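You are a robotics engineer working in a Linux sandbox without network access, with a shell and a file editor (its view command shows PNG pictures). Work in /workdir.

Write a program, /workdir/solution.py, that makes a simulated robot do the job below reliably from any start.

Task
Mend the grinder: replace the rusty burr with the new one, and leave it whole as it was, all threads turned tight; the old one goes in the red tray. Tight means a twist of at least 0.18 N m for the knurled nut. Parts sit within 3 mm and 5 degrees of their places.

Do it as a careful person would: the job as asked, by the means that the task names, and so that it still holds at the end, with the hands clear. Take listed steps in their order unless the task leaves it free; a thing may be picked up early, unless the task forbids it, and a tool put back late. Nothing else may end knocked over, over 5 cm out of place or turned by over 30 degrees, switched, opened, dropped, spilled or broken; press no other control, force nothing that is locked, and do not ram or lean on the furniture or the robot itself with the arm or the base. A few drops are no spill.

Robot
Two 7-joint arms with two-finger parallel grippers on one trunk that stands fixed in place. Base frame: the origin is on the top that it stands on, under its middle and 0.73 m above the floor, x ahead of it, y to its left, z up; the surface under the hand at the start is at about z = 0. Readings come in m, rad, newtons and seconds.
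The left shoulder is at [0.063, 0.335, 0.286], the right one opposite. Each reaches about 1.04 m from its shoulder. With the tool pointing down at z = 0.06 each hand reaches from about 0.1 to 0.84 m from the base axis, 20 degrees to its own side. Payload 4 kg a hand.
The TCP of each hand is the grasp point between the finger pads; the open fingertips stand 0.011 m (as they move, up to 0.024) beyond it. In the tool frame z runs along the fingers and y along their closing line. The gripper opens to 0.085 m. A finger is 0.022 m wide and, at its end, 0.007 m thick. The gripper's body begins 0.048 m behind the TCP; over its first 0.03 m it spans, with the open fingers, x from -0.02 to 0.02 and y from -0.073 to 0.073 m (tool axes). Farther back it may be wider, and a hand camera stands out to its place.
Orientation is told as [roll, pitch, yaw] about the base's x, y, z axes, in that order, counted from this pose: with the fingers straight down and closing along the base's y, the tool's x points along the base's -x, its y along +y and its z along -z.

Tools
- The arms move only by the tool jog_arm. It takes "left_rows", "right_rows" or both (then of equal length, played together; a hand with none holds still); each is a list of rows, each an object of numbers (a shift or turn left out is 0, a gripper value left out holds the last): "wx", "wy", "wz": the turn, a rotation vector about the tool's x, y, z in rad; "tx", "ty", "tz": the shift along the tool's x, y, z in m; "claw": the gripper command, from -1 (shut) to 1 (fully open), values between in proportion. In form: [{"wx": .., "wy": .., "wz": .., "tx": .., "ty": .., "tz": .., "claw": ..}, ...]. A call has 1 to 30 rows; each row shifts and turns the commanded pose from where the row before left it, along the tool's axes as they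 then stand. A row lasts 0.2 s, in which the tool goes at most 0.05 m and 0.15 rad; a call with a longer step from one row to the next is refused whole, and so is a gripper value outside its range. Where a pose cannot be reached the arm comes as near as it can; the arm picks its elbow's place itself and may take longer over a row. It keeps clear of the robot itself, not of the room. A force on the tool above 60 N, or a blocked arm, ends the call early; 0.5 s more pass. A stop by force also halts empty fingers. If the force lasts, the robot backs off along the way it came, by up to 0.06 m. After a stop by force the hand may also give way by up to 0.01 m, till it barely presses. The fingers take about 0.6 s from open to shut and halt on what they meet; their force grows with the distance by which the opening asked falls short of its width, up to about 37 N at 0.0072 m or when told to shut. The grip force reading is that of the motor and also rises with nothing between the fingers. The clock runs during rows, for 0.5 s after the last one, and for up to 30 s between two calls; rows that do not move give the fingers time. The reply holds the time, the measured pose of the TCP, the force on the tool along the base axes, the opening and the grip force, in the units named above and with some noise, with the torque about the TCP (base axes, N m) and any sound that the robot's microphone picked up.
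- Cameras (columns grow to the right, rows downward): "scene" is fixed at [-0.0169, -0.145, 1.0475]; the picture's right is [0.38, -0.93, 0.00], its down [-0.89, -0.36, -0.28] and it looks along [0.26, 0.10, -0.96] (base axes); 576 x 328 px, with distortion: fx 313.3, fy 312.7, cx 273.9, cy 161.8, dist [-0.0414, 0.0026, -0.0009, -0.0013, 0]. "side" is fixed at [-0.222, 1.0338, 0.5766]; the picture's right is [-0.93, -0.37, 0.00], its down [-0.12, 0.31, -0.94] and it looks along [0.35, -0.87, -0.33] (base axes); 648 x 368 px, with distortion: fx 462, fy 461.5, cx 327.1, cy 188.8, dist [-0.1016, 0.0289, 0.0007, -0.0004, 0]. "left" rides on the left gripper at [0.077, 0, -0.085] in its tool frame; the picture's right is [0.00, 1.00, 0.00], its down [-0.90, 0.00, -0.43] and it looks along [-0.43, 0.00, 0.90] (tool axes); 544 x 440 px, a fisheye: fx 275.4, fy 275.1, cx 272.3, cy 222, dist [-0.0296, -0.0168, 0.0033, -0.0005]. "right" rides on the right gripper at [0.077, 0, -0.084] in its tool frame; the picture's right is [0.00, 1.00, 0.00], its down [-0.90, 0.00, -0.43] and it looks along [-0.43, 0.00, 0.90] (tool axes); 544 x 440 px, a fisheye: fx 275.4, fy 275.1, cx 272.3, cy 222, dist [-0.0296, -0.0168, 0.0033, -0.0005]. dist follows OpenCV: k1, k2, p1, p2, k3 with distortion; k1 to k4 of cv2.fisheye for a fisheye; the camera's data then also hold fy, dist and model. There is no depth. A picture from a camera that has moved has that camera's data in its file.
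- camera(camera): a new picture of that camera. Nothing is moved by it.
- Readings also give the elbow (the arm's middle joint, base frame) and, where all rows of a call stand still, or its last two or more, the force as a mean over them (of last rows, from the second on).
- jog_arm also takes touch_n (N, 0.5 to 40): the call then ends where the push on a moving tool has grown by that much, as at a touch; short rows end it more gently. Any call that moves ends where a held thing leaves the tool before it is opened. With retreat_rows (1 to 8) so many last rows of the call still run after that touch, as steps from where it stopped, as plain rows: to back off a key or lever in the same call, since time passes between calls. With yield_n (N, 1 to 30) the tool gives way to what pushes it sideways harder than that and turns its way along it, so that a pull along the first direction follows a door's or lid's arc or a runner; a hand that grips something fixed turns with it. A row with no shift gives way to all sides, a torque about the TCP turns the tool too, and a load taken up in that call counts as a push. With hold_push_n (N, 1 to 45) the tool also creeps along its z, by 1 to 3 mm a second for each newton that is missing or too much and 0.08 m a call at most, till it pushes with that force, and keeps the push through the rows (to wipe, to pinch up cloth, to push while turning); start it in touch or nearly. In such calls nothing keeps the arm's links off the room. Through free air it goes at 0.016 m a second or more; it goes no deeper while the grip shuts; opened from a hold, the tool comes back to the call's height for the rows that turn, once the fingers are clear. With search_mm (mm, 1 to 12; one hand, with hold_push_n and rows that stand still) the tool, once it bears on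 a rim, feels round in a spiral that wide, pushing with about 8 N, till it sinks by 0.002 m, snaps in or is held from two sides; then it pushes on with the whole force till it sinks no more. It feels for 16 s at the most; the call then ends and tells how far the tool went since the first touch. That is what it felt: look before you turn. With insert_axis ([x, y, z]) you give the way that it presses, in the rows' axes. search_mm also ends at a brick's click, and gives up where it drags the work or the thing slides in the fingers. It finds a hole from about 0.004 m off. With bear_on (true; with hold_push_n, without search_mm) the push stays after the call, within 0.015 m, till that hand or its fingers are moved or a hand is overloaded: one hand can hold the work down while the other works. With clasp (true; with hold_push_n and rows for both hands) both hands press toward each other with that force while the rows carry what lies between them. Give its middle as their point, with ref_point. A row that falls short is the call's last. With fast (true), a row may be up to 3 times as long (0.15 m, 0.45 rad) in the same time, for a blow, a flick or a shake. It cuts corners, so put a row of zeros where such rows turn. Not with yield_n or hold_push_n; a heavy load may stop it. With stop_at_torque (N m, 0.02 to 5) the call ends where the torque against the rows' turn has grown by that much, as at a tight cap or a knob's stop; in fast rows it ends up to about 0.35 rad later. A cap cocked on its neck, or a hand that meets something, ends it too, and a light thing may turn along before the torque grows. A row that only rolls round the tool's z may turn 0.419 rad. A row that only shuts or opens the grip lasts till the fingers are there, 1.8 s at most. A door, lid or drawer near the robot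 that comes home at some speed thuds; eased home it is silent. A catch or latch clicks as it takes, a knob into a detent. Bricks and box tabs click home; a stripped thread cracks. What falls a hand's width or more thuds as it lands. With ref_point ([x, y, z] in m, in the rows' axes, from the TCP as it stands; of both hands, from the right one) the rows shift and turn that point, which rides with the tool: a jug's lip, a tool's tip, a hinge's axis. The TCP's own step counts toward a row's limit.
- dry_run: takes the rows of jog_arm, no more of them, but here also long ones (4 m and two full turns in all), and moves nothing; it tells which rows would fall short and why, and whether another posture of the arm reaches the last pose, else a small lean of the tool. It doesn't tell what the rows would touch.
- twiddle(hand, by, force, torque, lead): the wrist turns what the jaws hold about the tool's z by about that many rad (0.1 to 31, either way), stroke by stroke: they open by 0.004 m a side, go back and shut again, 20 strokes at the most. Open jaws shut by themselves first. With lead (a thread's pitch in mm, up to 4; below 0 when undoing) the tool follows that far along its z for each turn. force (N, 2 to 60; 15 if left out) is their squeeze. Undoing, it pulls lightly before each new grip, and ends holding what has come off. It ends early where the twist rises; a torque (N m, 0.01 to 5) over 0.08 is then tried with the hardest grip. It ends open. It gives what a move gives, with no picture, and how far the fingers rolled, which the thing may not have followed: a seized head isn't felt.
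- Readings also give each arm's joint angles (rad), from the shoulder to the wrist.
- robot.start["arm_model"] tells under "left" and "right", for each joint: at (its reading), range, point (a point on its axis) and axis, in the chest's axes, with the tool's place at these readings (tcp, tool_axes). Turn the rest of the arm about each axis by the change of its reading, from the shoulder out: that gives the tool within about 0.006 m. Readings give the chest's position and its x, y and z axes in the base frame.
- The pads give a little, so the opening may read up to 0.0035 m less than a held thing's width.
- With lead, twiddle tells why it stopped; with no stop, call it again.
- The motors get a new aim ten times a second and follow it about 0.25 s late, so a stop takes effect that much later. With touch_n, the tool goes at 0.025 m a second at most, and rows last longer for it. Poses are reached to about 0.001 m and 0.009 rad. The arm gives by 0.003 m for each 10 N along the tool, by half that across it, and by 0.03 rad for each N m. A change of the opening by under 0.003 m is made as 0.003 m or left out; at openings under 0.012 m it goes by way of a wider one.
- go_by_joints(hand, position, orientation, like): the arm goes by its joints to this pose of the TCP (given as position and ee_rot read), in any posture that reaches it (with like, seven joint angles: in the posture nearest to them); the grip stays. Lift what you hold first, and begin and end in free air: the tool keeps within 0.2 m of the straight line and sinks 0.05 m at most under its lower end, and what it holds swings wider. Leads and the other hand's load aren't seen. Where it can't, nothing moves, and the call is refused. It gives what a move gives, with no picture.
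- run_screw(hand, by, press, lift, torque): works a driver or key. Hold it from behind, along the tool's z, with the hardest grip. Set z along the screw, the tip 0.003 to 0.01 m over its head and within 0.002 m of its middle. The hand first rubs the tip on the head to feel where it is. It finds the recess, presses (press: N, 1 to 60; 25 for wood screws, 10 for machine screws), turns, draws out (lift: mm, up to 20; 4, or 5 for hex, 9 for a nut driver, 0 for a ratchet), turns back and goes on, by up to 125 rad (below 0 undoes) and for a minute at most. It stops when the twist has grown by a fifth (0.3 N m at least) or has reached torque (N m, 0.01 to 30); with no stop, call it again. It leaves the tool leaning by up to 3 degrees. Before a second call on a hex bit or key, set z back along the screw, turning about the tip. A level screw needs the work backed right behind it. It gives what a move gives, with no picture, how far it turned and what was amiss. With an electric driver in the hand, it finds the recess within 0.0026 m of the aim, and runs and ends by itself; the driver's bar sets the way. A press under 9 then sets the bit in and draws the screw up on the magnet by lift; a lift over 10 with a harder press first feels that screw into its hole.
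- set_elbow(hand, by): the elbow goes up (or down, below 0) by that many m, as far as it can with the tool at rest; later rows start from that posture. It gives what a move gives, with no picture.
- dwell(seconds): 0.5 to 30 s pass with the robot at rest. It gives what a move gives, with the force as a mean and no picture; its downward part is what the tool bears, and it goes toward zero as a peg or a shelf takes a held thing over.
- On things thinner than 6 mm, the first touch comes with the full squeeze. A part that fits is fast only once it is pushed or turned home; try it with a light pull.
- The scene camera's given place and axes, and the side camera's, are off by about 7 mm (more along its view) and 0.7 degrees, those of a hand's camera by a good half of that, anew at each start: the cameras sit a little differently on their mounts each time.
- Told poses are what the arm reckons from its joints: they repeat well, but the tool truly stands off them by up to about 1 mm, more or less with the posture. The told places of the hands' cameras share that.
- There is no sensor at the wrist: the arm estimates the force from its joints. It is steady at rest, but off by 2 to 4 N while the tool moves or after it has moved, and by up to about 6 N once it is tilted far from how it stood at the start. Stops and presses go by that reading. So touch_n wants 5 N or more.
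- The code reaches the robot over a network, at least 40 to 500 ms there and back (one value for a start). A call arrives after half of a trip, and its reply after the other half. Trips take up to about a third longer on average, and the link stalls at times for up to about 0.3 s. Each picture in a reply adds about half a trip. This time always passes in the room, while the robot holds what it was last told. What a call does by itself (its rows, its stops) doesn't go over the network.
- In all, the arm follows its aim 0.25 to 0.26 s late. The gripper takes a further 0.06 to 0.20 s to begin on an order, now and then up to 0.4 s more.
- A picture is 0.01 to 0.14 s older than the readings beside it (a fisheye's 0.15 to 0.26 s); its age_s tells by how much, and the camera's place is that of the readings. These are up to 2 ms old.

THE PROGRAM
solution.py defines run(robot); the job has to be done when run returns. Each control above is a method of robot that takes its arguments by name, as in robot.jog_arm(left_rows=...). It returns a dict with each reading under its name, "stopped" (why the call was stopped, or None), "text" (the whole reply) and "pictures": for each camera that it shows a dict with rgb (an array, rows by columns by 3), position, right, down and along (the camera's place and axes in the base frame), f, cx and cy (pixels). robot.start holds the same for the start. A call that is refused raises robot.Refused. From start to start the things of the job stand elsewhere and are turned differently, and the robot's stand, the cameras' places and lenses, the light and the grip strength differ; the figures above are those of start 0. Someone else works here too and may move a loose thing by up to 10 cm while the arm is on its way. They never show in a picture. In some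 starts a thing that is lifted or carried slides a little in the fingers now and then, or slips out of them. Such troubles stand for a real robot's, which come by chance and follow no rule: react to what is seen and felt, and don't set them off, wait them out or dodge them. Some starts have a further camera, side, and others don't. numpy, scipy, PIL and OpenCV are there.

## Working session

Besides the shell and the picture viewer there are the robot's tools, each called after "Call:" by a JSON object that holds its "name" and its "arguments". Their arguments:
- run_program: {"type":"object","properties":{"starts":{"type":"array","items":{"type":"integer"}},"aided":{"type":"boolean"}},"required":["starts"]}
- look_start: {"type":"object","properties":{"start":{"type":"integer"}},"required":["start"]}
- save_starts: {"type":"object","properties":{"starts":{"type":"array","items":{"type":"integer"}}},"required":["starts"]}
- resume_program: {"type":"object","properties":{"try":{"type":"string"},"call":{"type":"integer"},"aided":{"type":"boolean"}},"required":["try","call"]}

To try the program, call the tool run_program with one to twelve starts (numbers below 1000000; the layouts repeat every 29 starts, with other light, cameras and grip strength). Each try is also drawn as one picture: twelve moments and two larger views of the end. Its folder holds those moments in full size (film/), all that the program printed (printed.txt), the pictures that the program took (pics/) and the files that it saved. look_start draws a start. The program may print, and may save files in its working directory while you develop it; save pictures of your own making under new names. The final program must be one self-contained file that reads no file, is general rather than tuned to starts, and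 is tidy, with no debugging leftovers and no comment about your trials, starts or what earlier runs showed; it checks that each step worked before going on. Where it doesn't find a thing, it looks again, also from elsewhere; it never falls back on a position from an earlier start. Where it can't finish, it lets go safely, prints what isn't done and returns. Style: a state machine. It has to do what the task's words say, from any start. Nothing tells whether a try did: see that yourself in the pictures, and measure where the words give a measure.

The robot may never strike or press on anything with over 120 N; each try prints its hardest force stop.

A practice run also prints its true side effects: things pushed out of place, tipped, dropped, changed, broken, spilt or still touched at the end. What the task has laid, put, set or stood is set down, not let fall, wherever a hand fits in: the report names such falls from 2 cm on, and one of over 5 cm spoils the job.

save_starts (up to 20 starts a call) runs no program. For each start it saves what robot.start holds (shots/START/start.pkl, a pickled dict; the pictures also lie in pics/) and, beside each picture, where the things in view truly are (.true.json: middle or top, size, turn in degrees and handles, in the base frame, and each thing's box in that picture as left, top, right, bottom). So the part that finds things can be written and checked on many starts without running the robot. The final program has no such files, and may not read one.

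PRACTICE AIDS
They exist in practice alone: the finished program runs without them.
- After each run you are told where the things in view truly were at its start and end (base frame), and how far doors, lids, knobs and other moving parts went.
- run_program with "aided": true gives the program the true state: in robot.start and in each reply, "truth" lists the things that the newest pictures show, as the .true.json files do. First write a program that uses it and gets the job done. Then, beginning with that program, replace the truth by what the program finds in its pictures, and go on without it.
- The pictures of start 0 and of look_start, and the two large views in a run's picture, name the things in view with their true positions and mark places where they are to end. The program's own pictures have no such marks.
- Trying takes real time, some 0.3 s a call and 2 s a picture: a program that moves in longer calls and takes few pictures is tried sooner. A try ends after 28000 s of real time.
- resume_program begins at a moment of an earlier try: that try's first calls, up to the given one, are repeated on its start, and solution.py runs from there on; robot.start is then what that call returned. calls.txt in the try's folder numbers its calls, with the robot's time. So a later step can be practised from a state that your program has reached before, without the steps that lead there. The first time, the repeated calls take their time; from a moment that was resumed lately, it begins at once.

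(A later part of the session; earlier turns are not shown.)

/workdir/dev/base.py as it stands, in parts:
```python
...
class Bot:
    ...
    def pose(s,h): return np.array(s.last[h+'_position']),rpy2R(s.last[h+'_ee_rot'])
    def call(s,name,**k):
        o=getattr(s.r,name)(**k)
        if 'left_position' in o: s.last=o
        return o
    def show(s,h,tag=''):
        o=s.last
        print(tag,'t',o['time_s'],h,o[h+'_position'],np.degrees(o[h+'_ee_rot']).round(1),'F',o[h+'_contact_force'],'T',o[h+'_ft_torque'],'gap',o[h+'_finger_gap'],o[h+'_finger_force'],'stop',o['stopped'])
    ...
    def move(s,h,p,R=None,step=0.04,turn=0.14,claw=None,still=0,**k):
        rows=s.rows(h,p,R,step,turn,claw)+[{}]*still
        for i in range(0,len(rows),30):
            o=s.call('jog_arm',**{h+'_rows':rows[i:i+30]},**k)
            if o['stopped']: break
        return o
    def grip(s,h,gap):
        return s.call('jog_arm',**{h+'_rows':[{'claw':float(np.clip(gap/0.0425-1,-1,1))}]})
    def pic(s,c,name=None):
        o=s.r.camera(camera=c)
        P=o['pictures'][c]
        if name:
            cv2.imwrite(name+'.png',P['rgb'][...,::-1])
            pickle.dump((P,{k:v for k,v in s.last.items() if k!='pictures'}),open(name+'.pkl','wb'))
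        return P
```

Call:
{"name": "run_program", "arguments": {"starts": [0], "aided": true}}

```text
start 0: the program ran to its end; ended at 32 s after 26 calls; force stops 0; side effects: none; picture: runs/004_start0/film.png
truly, at the start (base frame, m): iron spice grinder middle [0.316, 0.079, 0.089], turned 14.0 degrees; new burr middle [0.214, 0.279, 0.019], turned -103.0 degrees; ring burr middle [0.316, 0.079, 0.082], turned 14.0 degrees; brass hopper middle [0.316, 0.079, 0.112], turned 14.0 degrees; hopper lid middle [0.316, 0.079, 0.14], turned 14.0 degrees; grinder crank middle [0.352, 0.088, 0.17], turned 14.0 degrees; knurled nut middle [0.316, 0.079, 0.172], turned 14.0 degrees; scrap top [0.196, -0.305, 0.004], turned -62.0 degrees; grinder leaflet middle [0.548, -0.032, 0.303], turned -91.0 degrees; coffee mill crank middle [0.648, 0.27, 0.358], turned to -0.0 degrees (shut 0.0, open 360.0); coffee mill drawer middle [0.59, 0.243, 0.214], slid to -0.0 (shut 0.0, open 0.07); coffee mill middle [0.59, 0.27, 0.253], turned 0.0 degrees; pepper mill crank middle [0.585, 0.51, 0.314], turned to 0.0 degrees (shut 0.0, open 360.0)
truly, at the end (base frame, m): iron spice grinder middle [0.316, 0.079, 0.089], turned 14.0 degrees; new burr middle [0.214, 0.279, 0.019], turned -103.0 degrees; ring burr middle [0.316, 0.079, 0.082], turned 14.0 degrees; brass hopper middle [0.316, 0.079, 0.112], turned 14.0 degrees; hopper lid middle [0.316, 0.079, 0.14], turned 14.0 degrees; grinder crank middle [0.352, 0.088, 0.17], turned 14.0 degrees; knurled nut middle [0.316, 0.079, 0.172], turned 14.0 degrees; scrap top [0.196, -0.305, 0.004], turned -62.0 degrees; blue spares dish middle [0.214, 0.279, 0.006], turned -103.0 degrees; rocker arm middle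 [0.275, 0.338, -0.119], turned -180.0 degrees; lever board middle [0.34, 0.238, -0.125], turned -90.0 degrees; deadbolt middle [0.405, 0.317, -0.117], turned -90.0 degrees; grinder leaflet middle [0.548, -0.032, 0.303], turned -91.0 degrees; coffee mill middle [0.59, 0.27, 0.253], turned 0.0 degrees; coffee mill drawer middle [0.59, 0.243, 0.214], slid to -0.0 (shut 0.0, open 0.07); little teapot middle [0.378, 0.29, -0.25], turned -90.0 degrees
truly, parts that move: coffee mill crank turns from 0 (shut) to 360 (open) degrees: -0 at the start, -0 to -0 on the way, -0 at the end; coffee mill drawer slides from 0 (shut) to 70 (open) mm: -0 at the start, -0 to -0 on the way, -0 at the end; pepper mill crank turns from 0 (shut) to 360 (open) degrees: 0 at the start, 0 to 0 on the way, 0 at the end

right_finger_force: 0.1
right_joint angles: [0.356, 0.817, -1.349, 1.403, 0.791, 1.525, 3.061]
right_elbow: [0.347, -0.234, 0.578]
right joints allow a turn about the tool's z of: [6.283, -0.175]
chest position: [0.0, 0.0001, 0.286]
chest axes: [[1.0, 0.0, 0.0], [0.0, 1.0, 0.0], [0.0, 0.0, 1.0]]
 t 11.0 right [0.3153, 0.1487, 0.2244] [ 0.   0.2 89.7] F [-0.3, -0.7, 1.3] T [0.1, -0.05, 0.22] gap 0.0851 0.1 stop None
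 t 12.9 right [0.3166, 0.0789, 0.215] [ 0.1 -0.2 90.2] F [0.9, 1.2, 0.2] T [-0.12, 0.09, 0.18] gap 0.0851 0.2 stop None
 t 15.2 right [0.3164, 0.0091, 0.2152] [  0.  -29.8  90. ] F [0.2, -2.1, 1.4] T [0.36, -0.12, 0.22] gap 0.0851 0.2 stop None
 t 16.8 right [0.3155, 0.019, 0.1504] [ -0.2 -40.2  90.2] F [-0.5, -0.3, 0.5] T [0.19, -0.22, 0.23] gap 0.0851 0.0 stop None
 t 19.4 right [0.316, 0.049, 0.11] [  0.1 -44.9  89.9] F [-0.3, -0.9, 1.2] T [0.22, -0.13, 0.22] gap 0.0851 0.1 stop None
time_s: 19.4
left_position: [0.2996, 0.3301, 0.2999]
left_ee_rot: [0.0, -0.004, -0.522]
left_contact_force: [0.4, -1.0, -0.5]
left_mean force: [0.45, -0.94, -0.67]
left_ft_torque: [0.18, 0.01, -0.08]
left_finger_gap: 0.0851
left_finger_force: 0.1
left_joint angles: [1.461, -0.463, 0.981, 2.04, 0.386, 1.382, 3.056]
left_elbow: [0.0479, 0.513, 0.6649]
right_position: [0.316, 0.049, 0.11]
right_ee_rot: [0.002, -0.784, 1.569]
right_contact_force: [-0.3, -0.9, 1.2]
right_mean force: [0.18, -0.47, 0.86]
right_ft_torque: [0.22, -0.13, 0.22]
right_finger_gap: 0.0851
right_finger_force: 0.1
right_joint angles: [-0.26, 1.269, -1.431, 2.304, 1.977, 0.604, 2.361]
right_elbow: [0.4439, -0.443, 0.417]
right joints allow a turn about the tool's z of: [5.76, -1.745]
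chest position: [0.0, 0.0001, 0.286]
chest axes: [[1.0, 0.0, 0.0], [0.0, 1.0, 0.0], [0.0, 0.0, 1.0]]
 t 22.5 left [0.2831, 0.2797, 0.1003] [0.1 0.5 0. ] F [0.4, -1.1, -0.8] T [0.27, 0.06, 0.03] gap 0.0851 0.1 stop None
 t 25.7 left [0.2863, 0.278, 0.0539] [0.1 0.2 0. ] F [0.9, -0.4, -0.8] T [0.12, 0.09, 0.01] gap 0.0851 0.1 stop None
 t 27.6 left [0.2844, 0.2793, 0.1002] [0.1 0.1 0. ] F [0.3, -0.9, -0.8] T [0.17, 0.07, -0.01] gap 0.0851 0.1 stop None
 t 29.2 left [0.2782, 0.2794, 0.0975] [-1.7 -1.5 -9.4] F [1.2, -1.8, -0.9] T [0.36, 0.11, -0.08] gap 0.0851 0.1 stop None
 t 30.1 left [0.2788, 0.2785, 0.0974] [ -1.7  -1.5 -10.4] F [1.2, -1.8, -0.3] T [0.32, 0.11, -0.07] gap 0.0851 0.1 stop None
 t 31.7 left [0.2787, 0.2786, 0.0973] [ -1.7  -1.5 -11.4] F [1.2, -1.0, -0.4] T [0.27, 0.16, -0.06] gap 0.0851 0.1 stop None
```

```bash
cd /workdir; cat > dev/mont.py <<'E'
import sys,cv2,numpy as np
# mont.py out cols scale files...
out,cols,sc=sys.argv[1],int(sys.argv[2]),float(sys.argv[3])
ims=[]
for f in sys.argv[4:]:
    crop=None
    if '@' in f: f,crop=f.split('@')
    im=cv2.imread(f)
    if crop: a,b,c,d=map(int,crop.split(',')); im=im[b:d,a:c]
    im=cv2.resize(im,None,fx=sc,fy=sc,interpolation=cv2.INTER_CUBIC if sc>1 else cv2.INTER_AREA)
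    cv2.putText(im,f.split('/')[-1][:-4],(4,14),0,0.5,(0,255,255),1)
    ims.append(im)
h=max(i.shape[0] for i in ims);w=max(i.shape[1] for i in ims)
W=np.zeros((h*((len(ims)+cols-1)//cols),w*cols,3),np.uint8)
for k,i in enumerate(ims): W[h*(k//cols):h*(k//cols)+i.shape[0],w*(k%cols):w*(k%cols)+i.shape[1]]=i
cv2.imwrite(out,W)
E
cd runs/004_start0; python3 ../../dev/mont.py /tmp/m.png 3 1.2 g0.png g1.png g2.png g3.png g4.png l3.png b0.png b1.png s4.png; head -22 printed.txt
```

```text
{'name': 'iron spice grinder', 'centre': [0.316, 0.079, 0.089], 'size': [0.112, 0.112, 0.177], 'yaw': 14.0, 'tilt': 0, 'foot_top_z': [0.0, 0.177]}
 t 5.8 right [0.2866, 0.0289, 0.321] [-0.1 -0.1 40. ] F [1.0, -0.3, 0.8] T [0.13, 0.12, 0.13] gap 0.0851 0.1 stop None
 t 9.1 right [0.3156, 0.0794, 0.2596] [ 0.1 -0.1 90.2] F [0.6, -0.9, 0.7] T [0.15, -0.03, 0.09] gap 0.0851 0.1 stop None
time_s: 9.1
left_position: [0.2996, 0.3301, 0.2998]
left_ee_rot: [0.0, -0.004, -0.522]
left_contact_force: [0.4, -1.2, -0.6]
left_mean force: [0.29, -1.34, -0.62]
left_ft_torque: [0.23, 0.05, -0.02]
left_finger_gap: 0.0851
left_finger_force: 0.0
left_joint angles: [1.461, -0.463, 0.981, 2.04, 0.386, 1.382, 3.056]
left_elbow: [0.048, 0.5131, 0.665]
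right_position: [0.3156, 0.0794, 0.2596]
right_ee_rot: [0.002, -0.002, 1.574]
right_contact_force: [0.6, -0.9, 0.7]
right_mean force: [0.5, -1.01, 0.38]
right_ft_torque: [0.15, -0.03, 0.09]
right_finger_gap: 0.0851
right_finger_force: 0.1
right_joint angles: [0.356, 0.817, -1.349, 1.403, 0.791, 1.525, 3.061]
right_elbow: [0.347, -0.234, 0.578]
```

View /tmp/m.png

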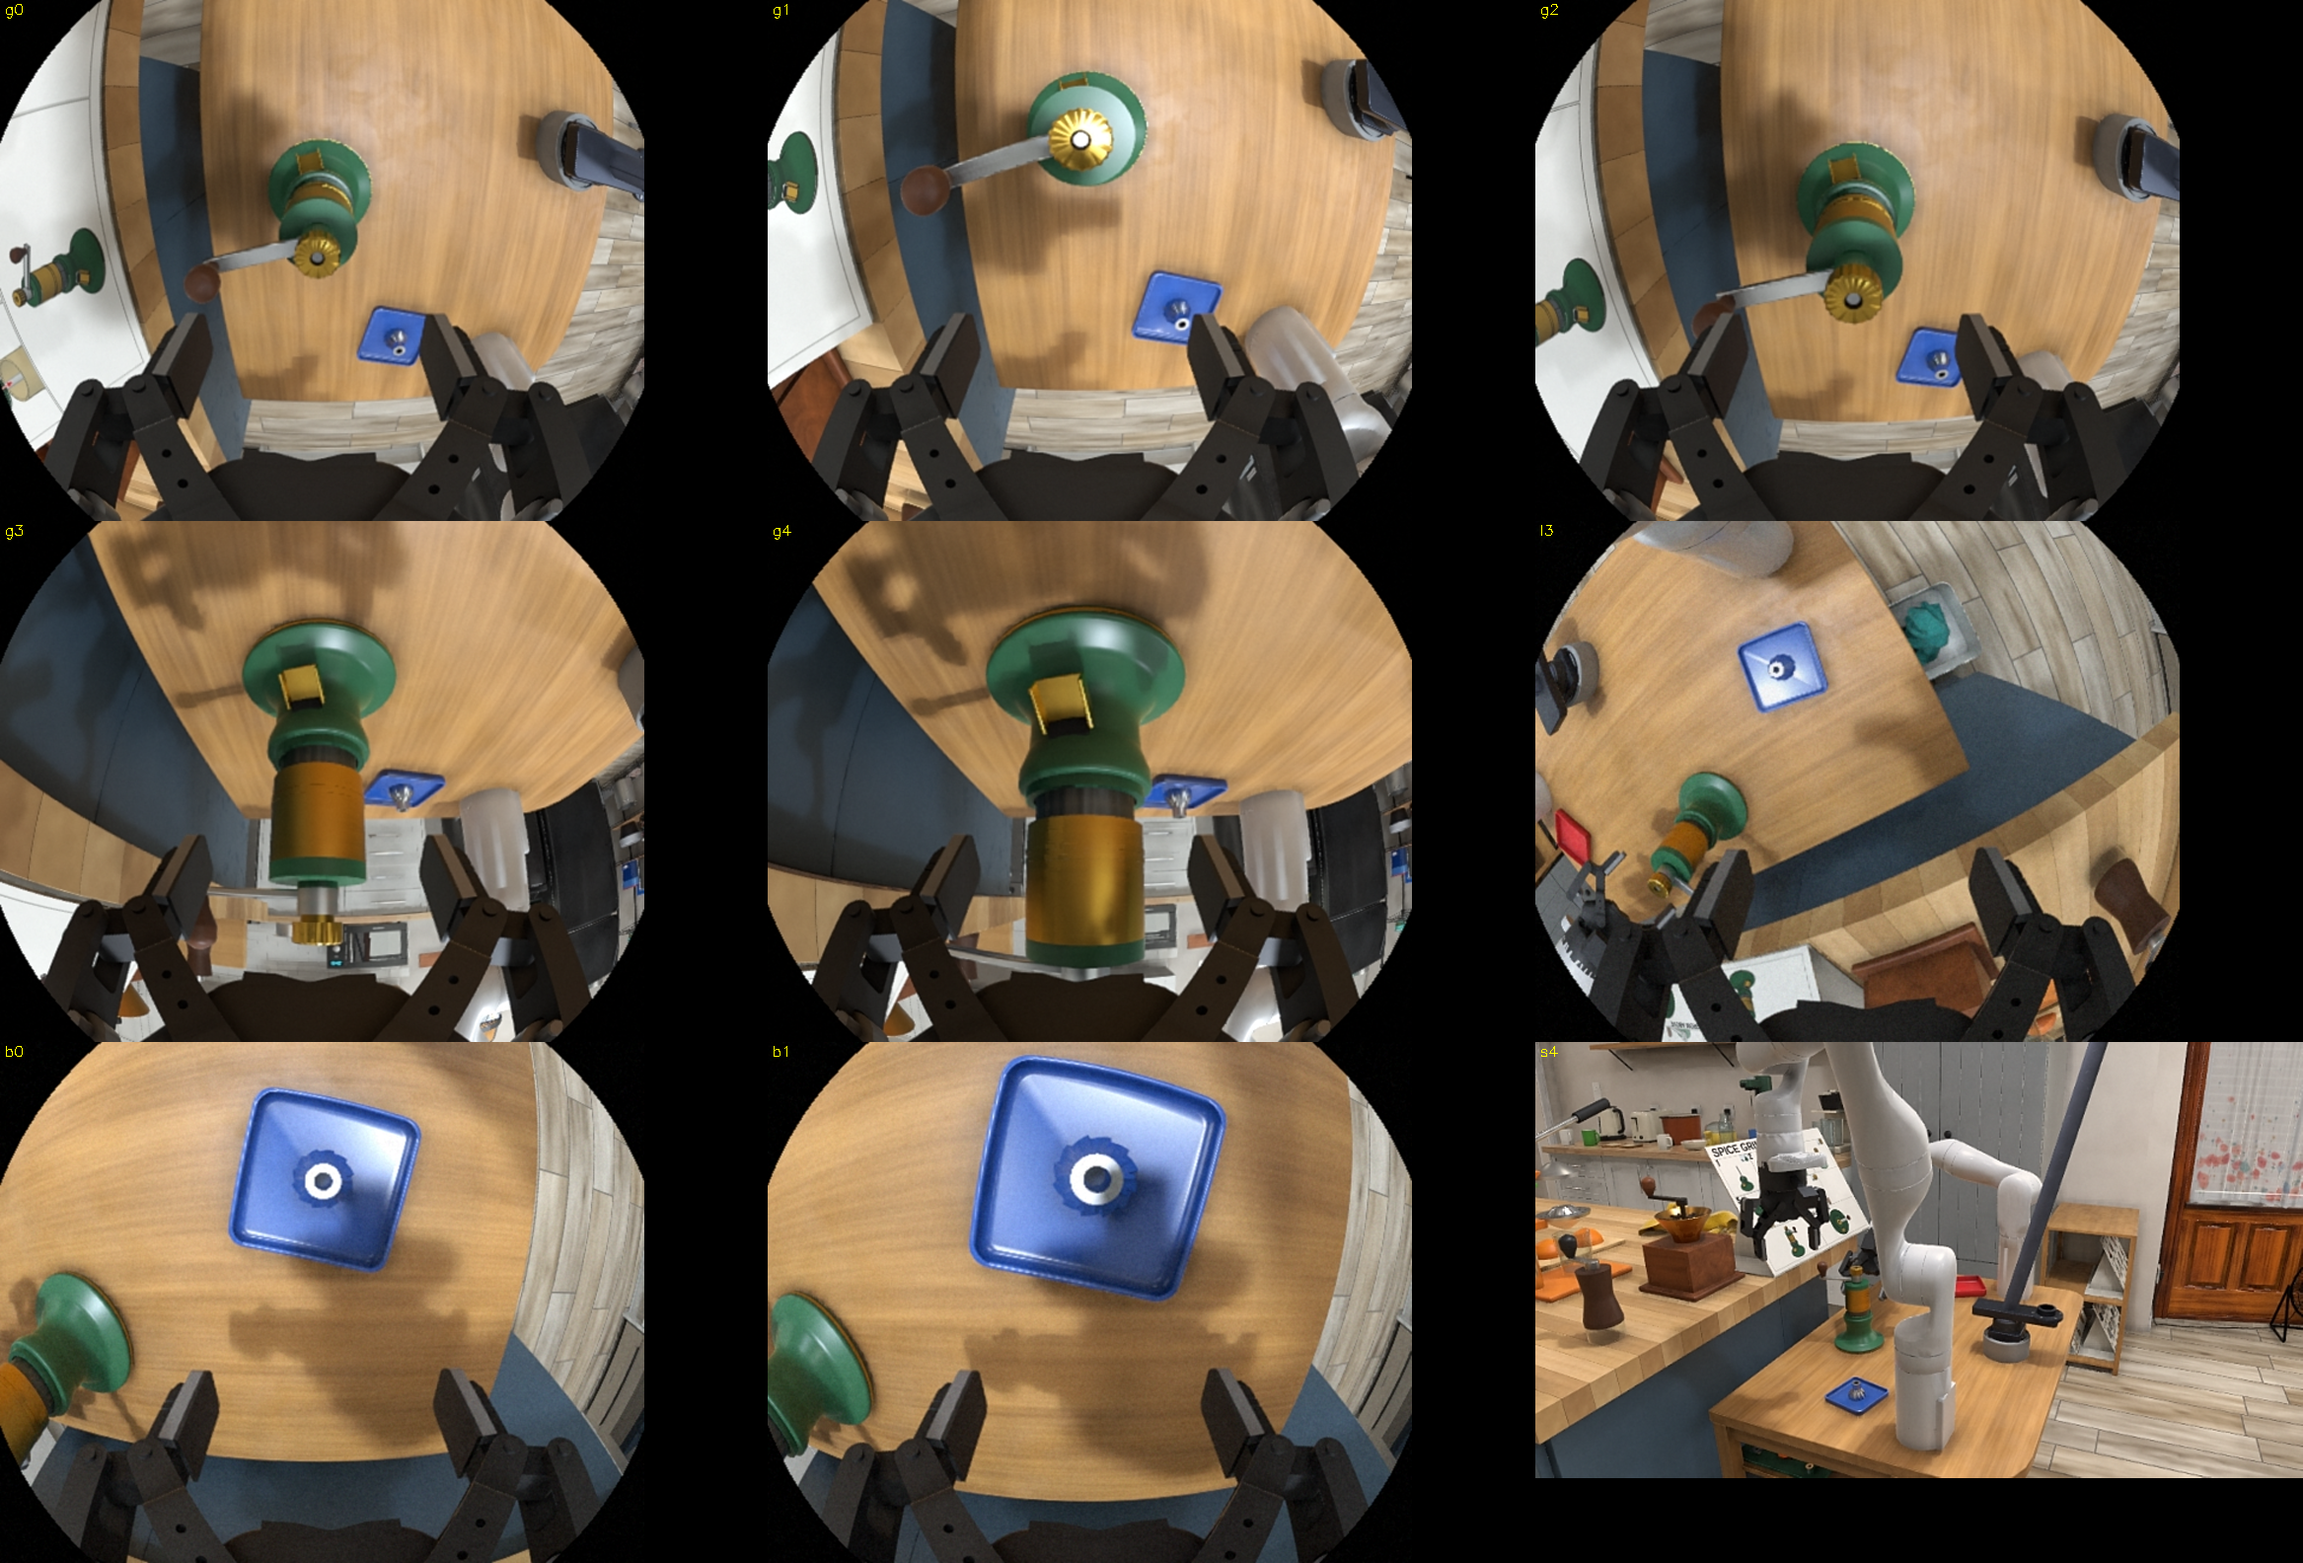

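```bash
cd /workdir; cat >> dev/base.py <<'E'
def Ra(az,tilt=0):
    a,t=np.radians([az,tilt])
    z=np.array([np.sin(t)*np.cos(a),np.sin(t)*np.sin(a),-np.cos(t)]); x=np.array([np.cos(t)*np.cos(a),np.cos(t)*np.sin(a),np.sin(t)])
    return np.stack([x,np.cross(z,x),z],1)
def tips(gap): return 0.011+np.sqrt(0.0571**2-(gap/2-0.005)**2)-0.0435
def cl(gap): return float(np.clip(gap/0.0425-1,-1,1))
def truth(o,*names):
    for t in o.get('truth',[]):
        if any(n in t['name'] for n in names): print('    T',t['name'],t.get('centre'),t.get('yaw'),t.get('tilt'),t.get('foot_top_z'))
def brief(o):
    print('   |'+'\n   |'.join(l for l in o['text'].split('\n') if not l.startswith(('left_','right_','chest','time_s'))))
E
cat > dev/e3.py <<'E'
def run(robot):
    b=Bot(robot)
    T={t['name']:t for t in robot.start['truth']}
    G=np.array(T['knurled nut']['centre']); B=np.array(T['new burr']['centre'])
    b.move('left',[0.30,0.30,0.30],Ra(150))
    b.move('left',[G[0]-0.02,G[1]+0.16,0.24],Ra(270,0)); b.show('left')
    b.move('left',[G[0]-0.02,G[1]+0.15,0.13],Ra(275,30)); b.show('left'); print(b.last['left_joint angles'])
    b.move('right',[G[0]-0.03,G[1]-0.08,0.32],Ra(80),claw=cl(0.045)); b.show('right')
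    b.move('right',[G[0],G[1],0.23],Ra(80),still=2); b.show('right'); print(b.last['text'])
    b.pic('right','r0');b.pic('left','l0')
    b.move('right',[G[0],G[1],0.168+tips(0.026)],Ra(80),still=2,step=0.01); b.show('right')
    b.pic('right','r1');b.pic('left','l1')
    b.grip('right',0.0); b.show('right')
    b.pic('right','r2');b.pic('left','l2')
    for i in range(4):
        o=b.call('twiddle',hand='right',by=-6.28,force=30,torque=0.6,lead=-1.0); b.show('right'); brief(o)
        b.pic('left',f'lt{i}'); o=robot.camera(camera='right'); truth(o,'nut','iron','grinder crank')
        if b.last['right_finger_force']>5: break
    b.pic('right','r3')
E
cat dev/base.py dev/e3.py > solution.py
```

```text
(no output)
```

Call:
{"name": "run_program", "arguments": {"starts": [0], "aided": true}}

```text
start 0: the program ran to its end; ended at 162 s after 26 calls; force stops 0; side effects: none; picture: runs/005_start0/film.png
truly, at the start (base frame, m): iron spice grinder middle [0.316, 0.079, 0.089], turned 14.0 degrees; new burr middle [0.214, 0.279, 0.019], turned -103.0 degrees; ring burr middle [0.316, 0.079, 0.082], turned 14.0 degrees; brass hopper middle [0.316, 0.079, 0.112], turned 14.0 degrees; hopper lid middle [0.316, 0.079, 0.14], turned 14.0 degrees; grinder crank middle [0.352, 0.088, 0.17], turned 14.0 degrees; knurled nut middle [0.316, 0.079, 0.172], turned 14.0 degrees; scrap top [0.196, -0.305, 0.004], turned -62.0 degrees; grinder leaflet middle [0.548, -0.032, 0.303], turned -91.0 degrees; coffee mill crank middle [0.648, 0.27, 0.358], turned to -0.0 degrees (shut 0.0, open 360.0); coffee mill drawer middle [0.59, 0.243, 0.214], slid to -0.0 (shut 0.0, open 0.07); coffee mill middle [0.59, 0.27, 0.253], turned 0.0 degrees; pepper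 mill crank middle [0.585, 0.51, 0.314], turned to 0.0 degrees (shut 0.0, open 360.0)
truly, at the end (base frame, m): iron spice grinder middle [0.316, 0.079, 0.089], turned 14.0 degrees; new burr middle [0.214, 0.279, 0.019], turned -103.0 degrees; ring burr middle [0.316, 0.079, 0.082], turned 14.0 degrees; brass hopper middle [0.316, 0.079, 0.112], turned 14.0 degrees; hopper lid middle [0.316, 0.079, 0.141], turned 14.0 degrees; grinder crank middle [0.353, 0.089, 0.168], turned 14.0 degrees; knurled nut middle [0.316, 0.079, 0.177], turned 7.0 degrees; scrap top [0.196, -0.305, 0.004], turned -62.0 degrees; blue spares dish middle [0.214, 0.279, 0.006], turned -103.0 degrees; grinder leaflet middle [0.548, -0.032, 0.303], turned -91.0 degrees; lever board middle [0.34, 0.238, -0.125], turned -90.0 degrees; rocker arm middle [0.275, 0.338, -0.119], turned -180.0 degrees; deadbolt middle [0.405, 0.317, -0.117], turned -90.0 degrees; coffee mill drawer middle [0.59, 0.243, 0.214], slid to -0.0 (shut 0.0, open 0.07); coffee mill middle [0.59, 0.27, 0.253], turned 0.0 degrees; pepper mill middle [0.55, 0.51, 0.23], turned 0.0 degrees
truly, parts that move: coffee mill crank turns from 0 (shut) to 360 (open) degrees: -0 at the start, -0 to -0 on the way, -0 at the end; coffee mill drawer slides from 0 (shut) to 70 (open) mm: -0 at the start, -0 to -0 on the way, -0 at the end; pepper mill crank turns from 0 (shut) to 360 (open) degrees: 0 at the start, 0 to 0 on the way, 0 at the end
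64, 0.2292, 0.1297]
left_ee_rot: [0.002, 0.529, 1.658]
left_contact_force: [1.1, -1.5, 1.2]
left_mean force: [1.11, -1.5, 1.39]
left_ft_torque: [0.53, 0.06, -0.17]
left_finger_gap: 0.0851
left_finger_force: 0.1
left_joint angles: [0.424, 0.349, 0.85, 2.515, -1.03, 0.929, 2.77]
left_elbow: [0.199, 0.276, 0.68]
right_position: [0.3169, 0.0793, 0.2305]
right_ee_rot: [0.002, 0.005, -1.744]
right_contact_force: [0.6, 0.1, 0.8]
right_mean force: [0.56, 0.75, 0.76]
right_ft_torque: [0.14, -0.04, 0.17]
right_finger_gap: 0.0451
right_finger_force: 0.0
right_joint angles: [0.977, 0.475, -0.047, 1.491, 0.023, 1.173, 0.372]
right_elbow: [0.172, -0.1739, 0.66]
right joints allow a turn about the tool's z of: [4.363, -3.491]
chest position: [0.0, 0.0001, 0.286]
chest axes: [[1.0, 0.0, 0.0], [0.0, 1.0, 0.0], [0.0, 0.0, 1.0]]
 t 16.9 right [0.3158, 0.079, 0.1928] [  -0.2    0.  -100.2] F [-0.2, 0.0, 2.4] T [0.03, -0.13, 0.18] gap 0.0451 0.0 stop None
 t 18.9 right [0.3156, 0.0791, 0.193] [  -0.3    0.  -100.1] F [-1.0, -0.4, 3.0] T [0.09, -0.11, 0.21] gap 0.0264 36.8 stop None
 t 47.2 right [0.3153, 0.0793, 0.1943] [-0.2  0.1 79.4] F [0.0, -1.2, 0.4] T [0.25, -0.04, 0.1] gap 0.04 0.0 stop None
   |fingers rolled: -6.283
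   |strokes: 3
    T iron spice grinder [0.316, 0.079, 0.089] 14.0 0 [0.0, 0.177]
    T grinder crank [0.353, 0.089, 0.168] 14.0 3 [0.146, 0.191]
    T knurled nut [0.316, 0.079, 0.173] 9.0 0 [0.165, 0.181]
 t 85.4 right [0.3152, 0.0787, 0.1958] [-0.2  0.  79.3] F [1.3, 0.1, 1.4] T [0.09, 0.09, 0.09] gap 0.0387 0.2 stop None
   |fingers rolled: -6.283
   |strokes: 3
    T iron spice grinder [0.316, 0.079, 0.089] 14.0 0 [0.0, 0.177]
    T grinder crank [0.353, 0.089, 0.168] 14.0 4 [0.145, 0.192]
    T knurled nut [0.316, 0.079, 0.174] 8.0 0 [0.166, 0.182]
 t 123.1 right [0.3156, 0.0784, 0.1976] [ 0.  -0.2 79.4] F [-0.2, 1.5, 0.0] T [-0.17, -0.19, 0.18] gap 0.0387 0.2 stop None
   |fingers rolled: -6.283
   |strokes: 3
    T iron spice grinder [0.316, 0.079, 0.089] 14.0 0 [0.0, 0.177]
    T grinder crank [0.353, 0.089, 0.168] 14.0 4 [0.145, 0.192]
    T knurled nut [0.316, 0.079, 0.176] 8.0 0 [0.168, 0.184]
 t 160.7 right [0.3157, 0.0798, 0.1987] [ 0.1  0.1 79.2] F [-0.9, -0.2, 0.6] T [0.26, -0.15, 0.1] gap 0.0387 0.0 stop None
   |fingers rolled: -6.283
   |strokes: 3
    T iron spice grinder [0.316, 0.079, 0.089] 14.0 0 [0.0, 0.177]
    T grinder crank [0.353, 0.089, 0.168] 14.0 4 [0.145, 0.192]
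    T knurled nut [0.316, 0.079, 0.177] 7.0 0 [0.169, 0.185]
```

```bash
cd /workdir; cd runs/005_start0; cat calls.txt | tr '\n' ';'; python3 ../../dev/mont.py /tmp/m.png 3 1.2 r0.png r1.png r2.png l0.png l2.png lt3.png; head -12 printed.txt
```

```text
1 2.8 s jog_arm;2 6.5 s jog_arm;3 9.1 s jog_arm;4 12.4 s jog_arm;5 14.3 s jog_arm;6 14.5 s camera;7 14.8 s camera;8 16.9 s jog_arm;9 17.1 s camera;10 17.5 s camera;11 18.9 s jog_arm;12 19.1 s camera;13 19.5 s camera;14 47.2 s twiddle;15 47.5 s camera;16 47.8 s camera;17 85.4 s twiddle;18 85.7 s camera;19 86.0 s camera;20 123.1 s twiddle;21 123.3 s camera;22 123.6 s camera;23 160.7 s twiddle;24 160.9 s camera;25 161.3 s camera;26 161.6 s camera; t 6.5 left [0.2964, 0.2386, 0.2403] [ 0.  -0.5 90.2] F [1.0, -1.2, -0.8] T [0.25, 0.03, -0.05] gap 0.0851 0.0 stop None
 t 9.1 left [0.2964, 0.2291, 0.1295] [ 0.1 30.3 95. ] F [1.2, -1.4, 1.4] T [0.5, 0.05, -0.21] gap 0.0851 0.0 stop None
[0.426, 0.349, 0.848, 2.515, -1.03, 0.927, 2.766]
 t 12.4 right [0.2853, -0.0012, 0.3184] [  0.   -0.4 -99.9] F [0.6, 0.4, 0.4] T [-0.03, 0.09, 0.16] gap 0.0451 0.0 stop None
 t 14.3 right [0.3169, 0.0793, 0.2305] [  0.1   0.3 -99.9] F [0.6, 0.1, 0.8] T [0.14, -0.04, 0.17] gap 0.0451 0.0 stop None
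time_s: 14.3
left_position: [0.2964, 0.2292, 0.1297]
left_ee_rot: [0.002, 0.529, 1.658]
left_contact_force: [1.1, -1.5, 1.2]
left_mean force: [1.11, -1.5, 1.39]
left_ft_torque: [0.53, 0.06, -0.17]
left_finger_gap: 0.0851
```

View /tmp/m.png

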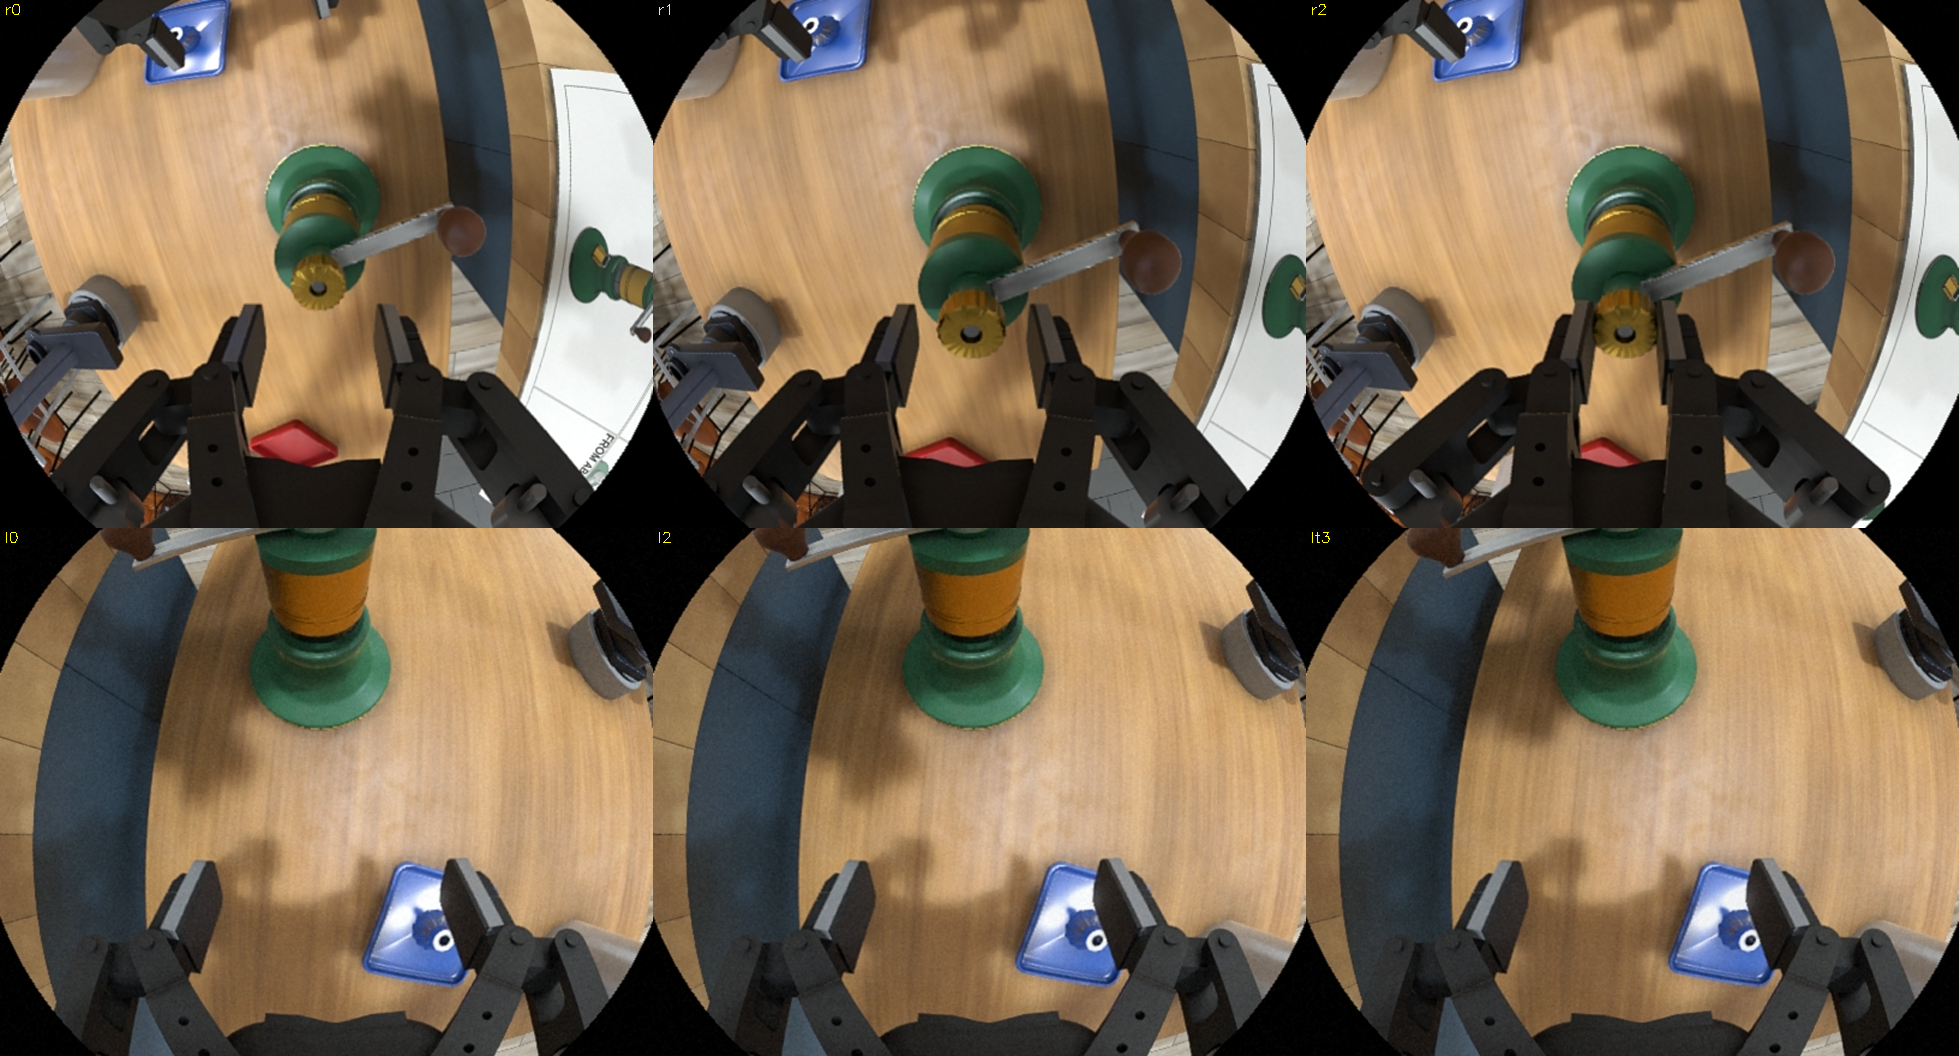

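```bash
cd /workdir; ls -l --time-style=full-iso runs/ runs/005_start0/solution.py runs/005_start0/r0.png runs/005_start0/r3.png dev; cat > dev/e4.py <<'E'
def run(robot):
    b=Bot(robot)
    G=np.array([0.316,0.079,0])
    b.move('left',[G[0]-0.02,G[1]+0.14,0.17],Ra(275,55)); b.show('left')
    for i in range(3):
        o=b.call('twiddle',hand='right',by=-12.5,force=30,torque=0.6,lead=-1.25); b.show('right'); brief(o)
        b.pic('left',f'lt{i}'); o=robot.camera(camera='right'); truth(o,'nut','iron','grinder crank')
        if b.last['right_finger_force']>5: break
    b.pic('right','r3')
    p,R=b.pose('right')
    b.move('right',p+[0,0,0.02],None,step=0.01,still=2); b.show('right'); b.pic('right','r4'); b.pic('left','l4')
E
cat dev/base.py dev/e4.py > solution.py
```

```text
-rw-r--r-- 1 agent agent 354405 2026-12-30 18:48:22.536307329 +0000 runs/005_start0/r0.png
-rw-r--r-- 1 agent agent 339981 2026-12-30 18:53:00.248320605 +0000 runs/005_start0/r3.png
-rw-r--r-- 1 agent agent   3914 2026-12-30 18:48:10.148631433 +0000 runs/005_start0/solution.py

dev:
total 24
-rw-r--r-- 1 agent agent 2781 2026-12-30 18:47:50.084854095 +0000 base.py
-rw-r--r-- 1 agent agent  756 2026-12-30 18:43:11.486441592 +0000 e1.py
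-rw-r--r-- 1 agent agent 1582 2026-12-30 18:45:11.488255368 +0000 e2.py
-rw-r--r-- 1 agent agent 1133 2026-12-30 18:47:50.090523424 +0000 e3.py
-rw-r--r-- 1 agent agent  876 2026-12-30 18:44:23.286416572 +0000 geo.py
-rw-r--r-- 1 agent agent  711 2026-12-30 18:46:25.451847663 +0000 mont.py

runs/:
total 12
drwxr-xr-x 4 agent agent 4096 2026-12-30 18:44:04.180294978 +0000 003_start0
drwxr-xr-x 4 agent agent 4096 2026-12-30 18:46:11.260301053 +0000 004_start0
drwxr-xr-x 4 agent agent 4096 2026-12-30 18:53:07.932320972 +0000 005_start0
```

Call:
{"name": "resume_program", "arguments": {"try": "runs/005_start0", "call": 23, "aided": true}}

```text
start 0: the program ran to its end; ended at 256 s after 11 calls; force stops 0; side effects: sg nut is still touched; picture: runs/006_start0/film.png
truly, at the start (base frame, m): iron spice grinder middle [0.316, 0.079, 0.089], turned 14.0 degrees; new burr middle [0.214, 0.279, 0.019], turned -103.0 degrees; ring burr middle [0.316, 0.079, 0.082], turned 14.0 degrees; brass hopper middle [0.316, 0.079, 0.112], turned 14.0 degrees; hopper lid middle [0.316, 0.079, 0.14], turned 14.0 degrees; grinder crank middle [0.352, 0.088, 0.17], turned 14.0 degrees; knurled nut middle [0.316, 0.079, 0.172], turned 14.0 degrees; scrap top [0.196, -0.305, 0.004], turned -62.0 degrees; grinder leaflet middle [0.548, -0.032, 0.303], turned -91.0 degrees; coffee mill crank middle [0.648, 0.27, 0.358], turned to -0.0 degrees (shut 0.0, open 360.0); coffee mill drawer middle [0.59, 0.243, 0.214], slid to -0.0 (shut 0.0, open 0.07); coffee mill middle [0.59, 0.27, 0.253], turned 0.0 degrees; pepper mill crank middle [0.585, 0.51, 0.314], turned to 0.0 degrees (shut 0.0, open 360.0)
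truly, at the end (base frame, m): iron spice grinder middle [0.316, 0.079, 0.089], turned 14.0 degrees; new burr middle [0.214, 0.279, 0.019], turned -103.0 degrees; ring burr middle [0.316, 0.079, 0.082], turned 14.0 degrees; brass hopper middle [0.316, 0.079, 0.112], turned 14.0 degrees; hopper lid middle [0.316, 0.079, 0.141], turned 14.0 degrees; grinder crank middle [0.353, 0.089, 0.168], turned 14.0 degrees; knurled nut middle [0.316, 0.079, 0.205], turned -168.0 degrees; scrap top [0.196, -0.305, 0.004], turned -62.0 degrees; blue spares dish middle [0.214, 0.279, 0.006], turned -103.0 degrees; grinder leaflet middle [0.548, -0.032, 0.303], turned -91.0 degrees; coffee mill drawer middle [0.59, 0.243, 0.214], slid to -0.0 (shut 0.0, open 0.07); coffee mill middle [0.59, 0.27, 0.253], turned 0.0 degrees; lever board middle [0.34, 0.238, -0.125], turned -90.0 degrees; rocker arm middle [0.275, 0.338, -0.119], turned -180.0 degrees; deadbolt middle [0.405, 0.317, -0.117], turned -90.0 degrees; pepper mill middle [0.55, 0.51, 0.23], turned 0.0 degrees
truly, parts that move: coffee mill crank turns from 0 (shut) to 360 (open) degrees: -0 at the start, -0 to -0 on the way, -0 at the end; coffee mill drawer slides from 0 (shut) to 70 (open) mm: -0 at the start, -0 to -0 on the way, -0 at the end; pepper mill crank turns from 0 (shut) to 360 (open) degrees: 0 at the start, 0 to 0 on the way, 0 at the end
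 t 162.4 left [0.2958, 0.2193, 0.1703] [ 0.2 54.9 95.1] F [3.6, -1.2, 2.5] T [0.63, 0.19, -0.5] gap 0.0851 0.1 stop None
 t 232.0 right [0.3155, 0.0796, 0.2017] [-0.7  0.2 74.7] F [0.2, -0.5, -0.1] T [0.12, 0.01, 0.2] gap 0.0387 0.1 stop None
   |fingers rolled: -12.497
   |strokes: 5
    T iron spice grinder [0.316, 0.079, 0.089] 14.0 0 [0.0, 0.177]
    T grinder crank [0.353, 0.089, 0.168] 14.0 4 [0.145, 0.192]
    T knurled nut [0.316, 0.079, 0.179] 2.0 0 [0.171, 0.187]
 t 252.0 right [0.3153, 0.0794, 0.2074] [-0.7  0.3 84.7] F [0.7, 0.0, -1.3] T [-0.01, 0.08, 0.05] gap 0.0255 36.8 stop it has come off its thread and is still held
   |fingers rolled: -3.316
   |strokes: 2
   |stopped: it has come off its thread and is still held
    T iron spice grinder [0.316, 0.079, 0.089] 14.0 0 [0.0, 0.177]
    T grinder crank [0.353, 0.089, 0.168] 14.0 4 [0.145, 0.192]
    T knurled nut [0.316, 0.079, 0.185] -168.0 1 [0.176, 0.193]
 t 254.7 right [0.315, 0.0798, 0.2272] [-0.7  0.3 84.7] F [0.5, -1.3, -0.4] T [0.25, 0.1, 0.13] gap 0.0255 36.6 stop None
```

```bash
cd /workdir; cd runs/006_start0; cat calls.txt | tr '\n' ';'; ls -l --time-style=full-iso . | head -30; python3 ../../dev/mont.py /tmp/m.png 2 1.6 lt0.png l4.png r3.png r4.png
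```

```text
1 2.8 s jog_arm;2 6.5 s jog_arm;3 9.1 s jog_arm;4 12.4 s jog_arm;5 14.3 s jog_arm;6 14.5 s camera;7 14.8 s camera;8 16.9 s jog_arm;9 17.1 s camera;10 17.5 s camera;11 18.9 s jog_arm;12 19.1 s camera;13 19.5 s camera;14 47.2 s twiddle;15 47.5 s camera;16 47.8 s camera;17 85.4 s twiddle;18 85.7 s camera;19 86.0 s camera;20 123.1 s twiddle;21 123.3 s camera;22 123.6 s camera;23 160.7 s twiddle;24 162.4 s jog_arm;25 232.0 s twiddle;26 232.2 s camera;27 232.6 s camera;28 252.0 s twiddle;29 252.3 s camera;30 252.6 s camera;31 252.9 s camera;32 254.7 s jog_arm;33 254.9 s camera;34 255.3 s camera;total 6808
-rw-r--r-- 1 agent agent     596 1970-01-01 00:00:00.000000000 +0000 calls.txt
drwxr-xr-x 2 agent agent    4096 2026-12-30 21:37:52.268793506 +0000 film
-rw-r--r-- 1 agent agent 1437376 1970-01-01 00:00:00.000000000 +0000 film.png
-rw-r--r-- 1 agent agent  722807 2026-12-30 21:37:24.048792157 +0000 l4.pkl
-rw-r--r-- 1 agent agent  396159 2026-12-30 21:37:24.040792156 +0000 l4.png
-rw-r--r-- 1 agent agent  722745 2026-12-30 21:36:32.058283749 +0000 lt0.pkl
-rw-r--r-- 1 agent agent  396607 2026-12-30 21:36:32.052789671 +0000 lt0.png
-rw-r--r-- 1 agent agent  722670 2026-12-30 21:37:15.919404637 +0000 lt1.pkl
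-rw-r--r-- 1 agent agent  398515 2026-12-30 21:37:15.912791768 +0000 lt1.png
drwxr-xr-x 2 agent agent    4096 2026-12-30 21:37:24.000792154 +0000 pics
-rw-r--r-- 1 agent agent    1059 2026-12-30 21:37:21.596792039 +0000 printed.txt
-rw-r--r-- 1 agent agent  722670 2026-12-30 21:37:18.502365756 +0000 r3.pkl
-rw-r--r-- 1 agent agent  342043 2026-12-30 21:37:18.496791891 +0000 r3.png
-rw-r--r-- 1 agent agent  722807 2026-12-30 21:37:22.739464539 +0000 r4.pkl
-rw-r--r-- 1 agent agent  344413 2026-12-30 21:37:22.736792094 +0000 r4.png
-rw-r--r-- 1 agent agent    3363 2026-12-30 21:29:06.243753634 +0000 solution.py
```

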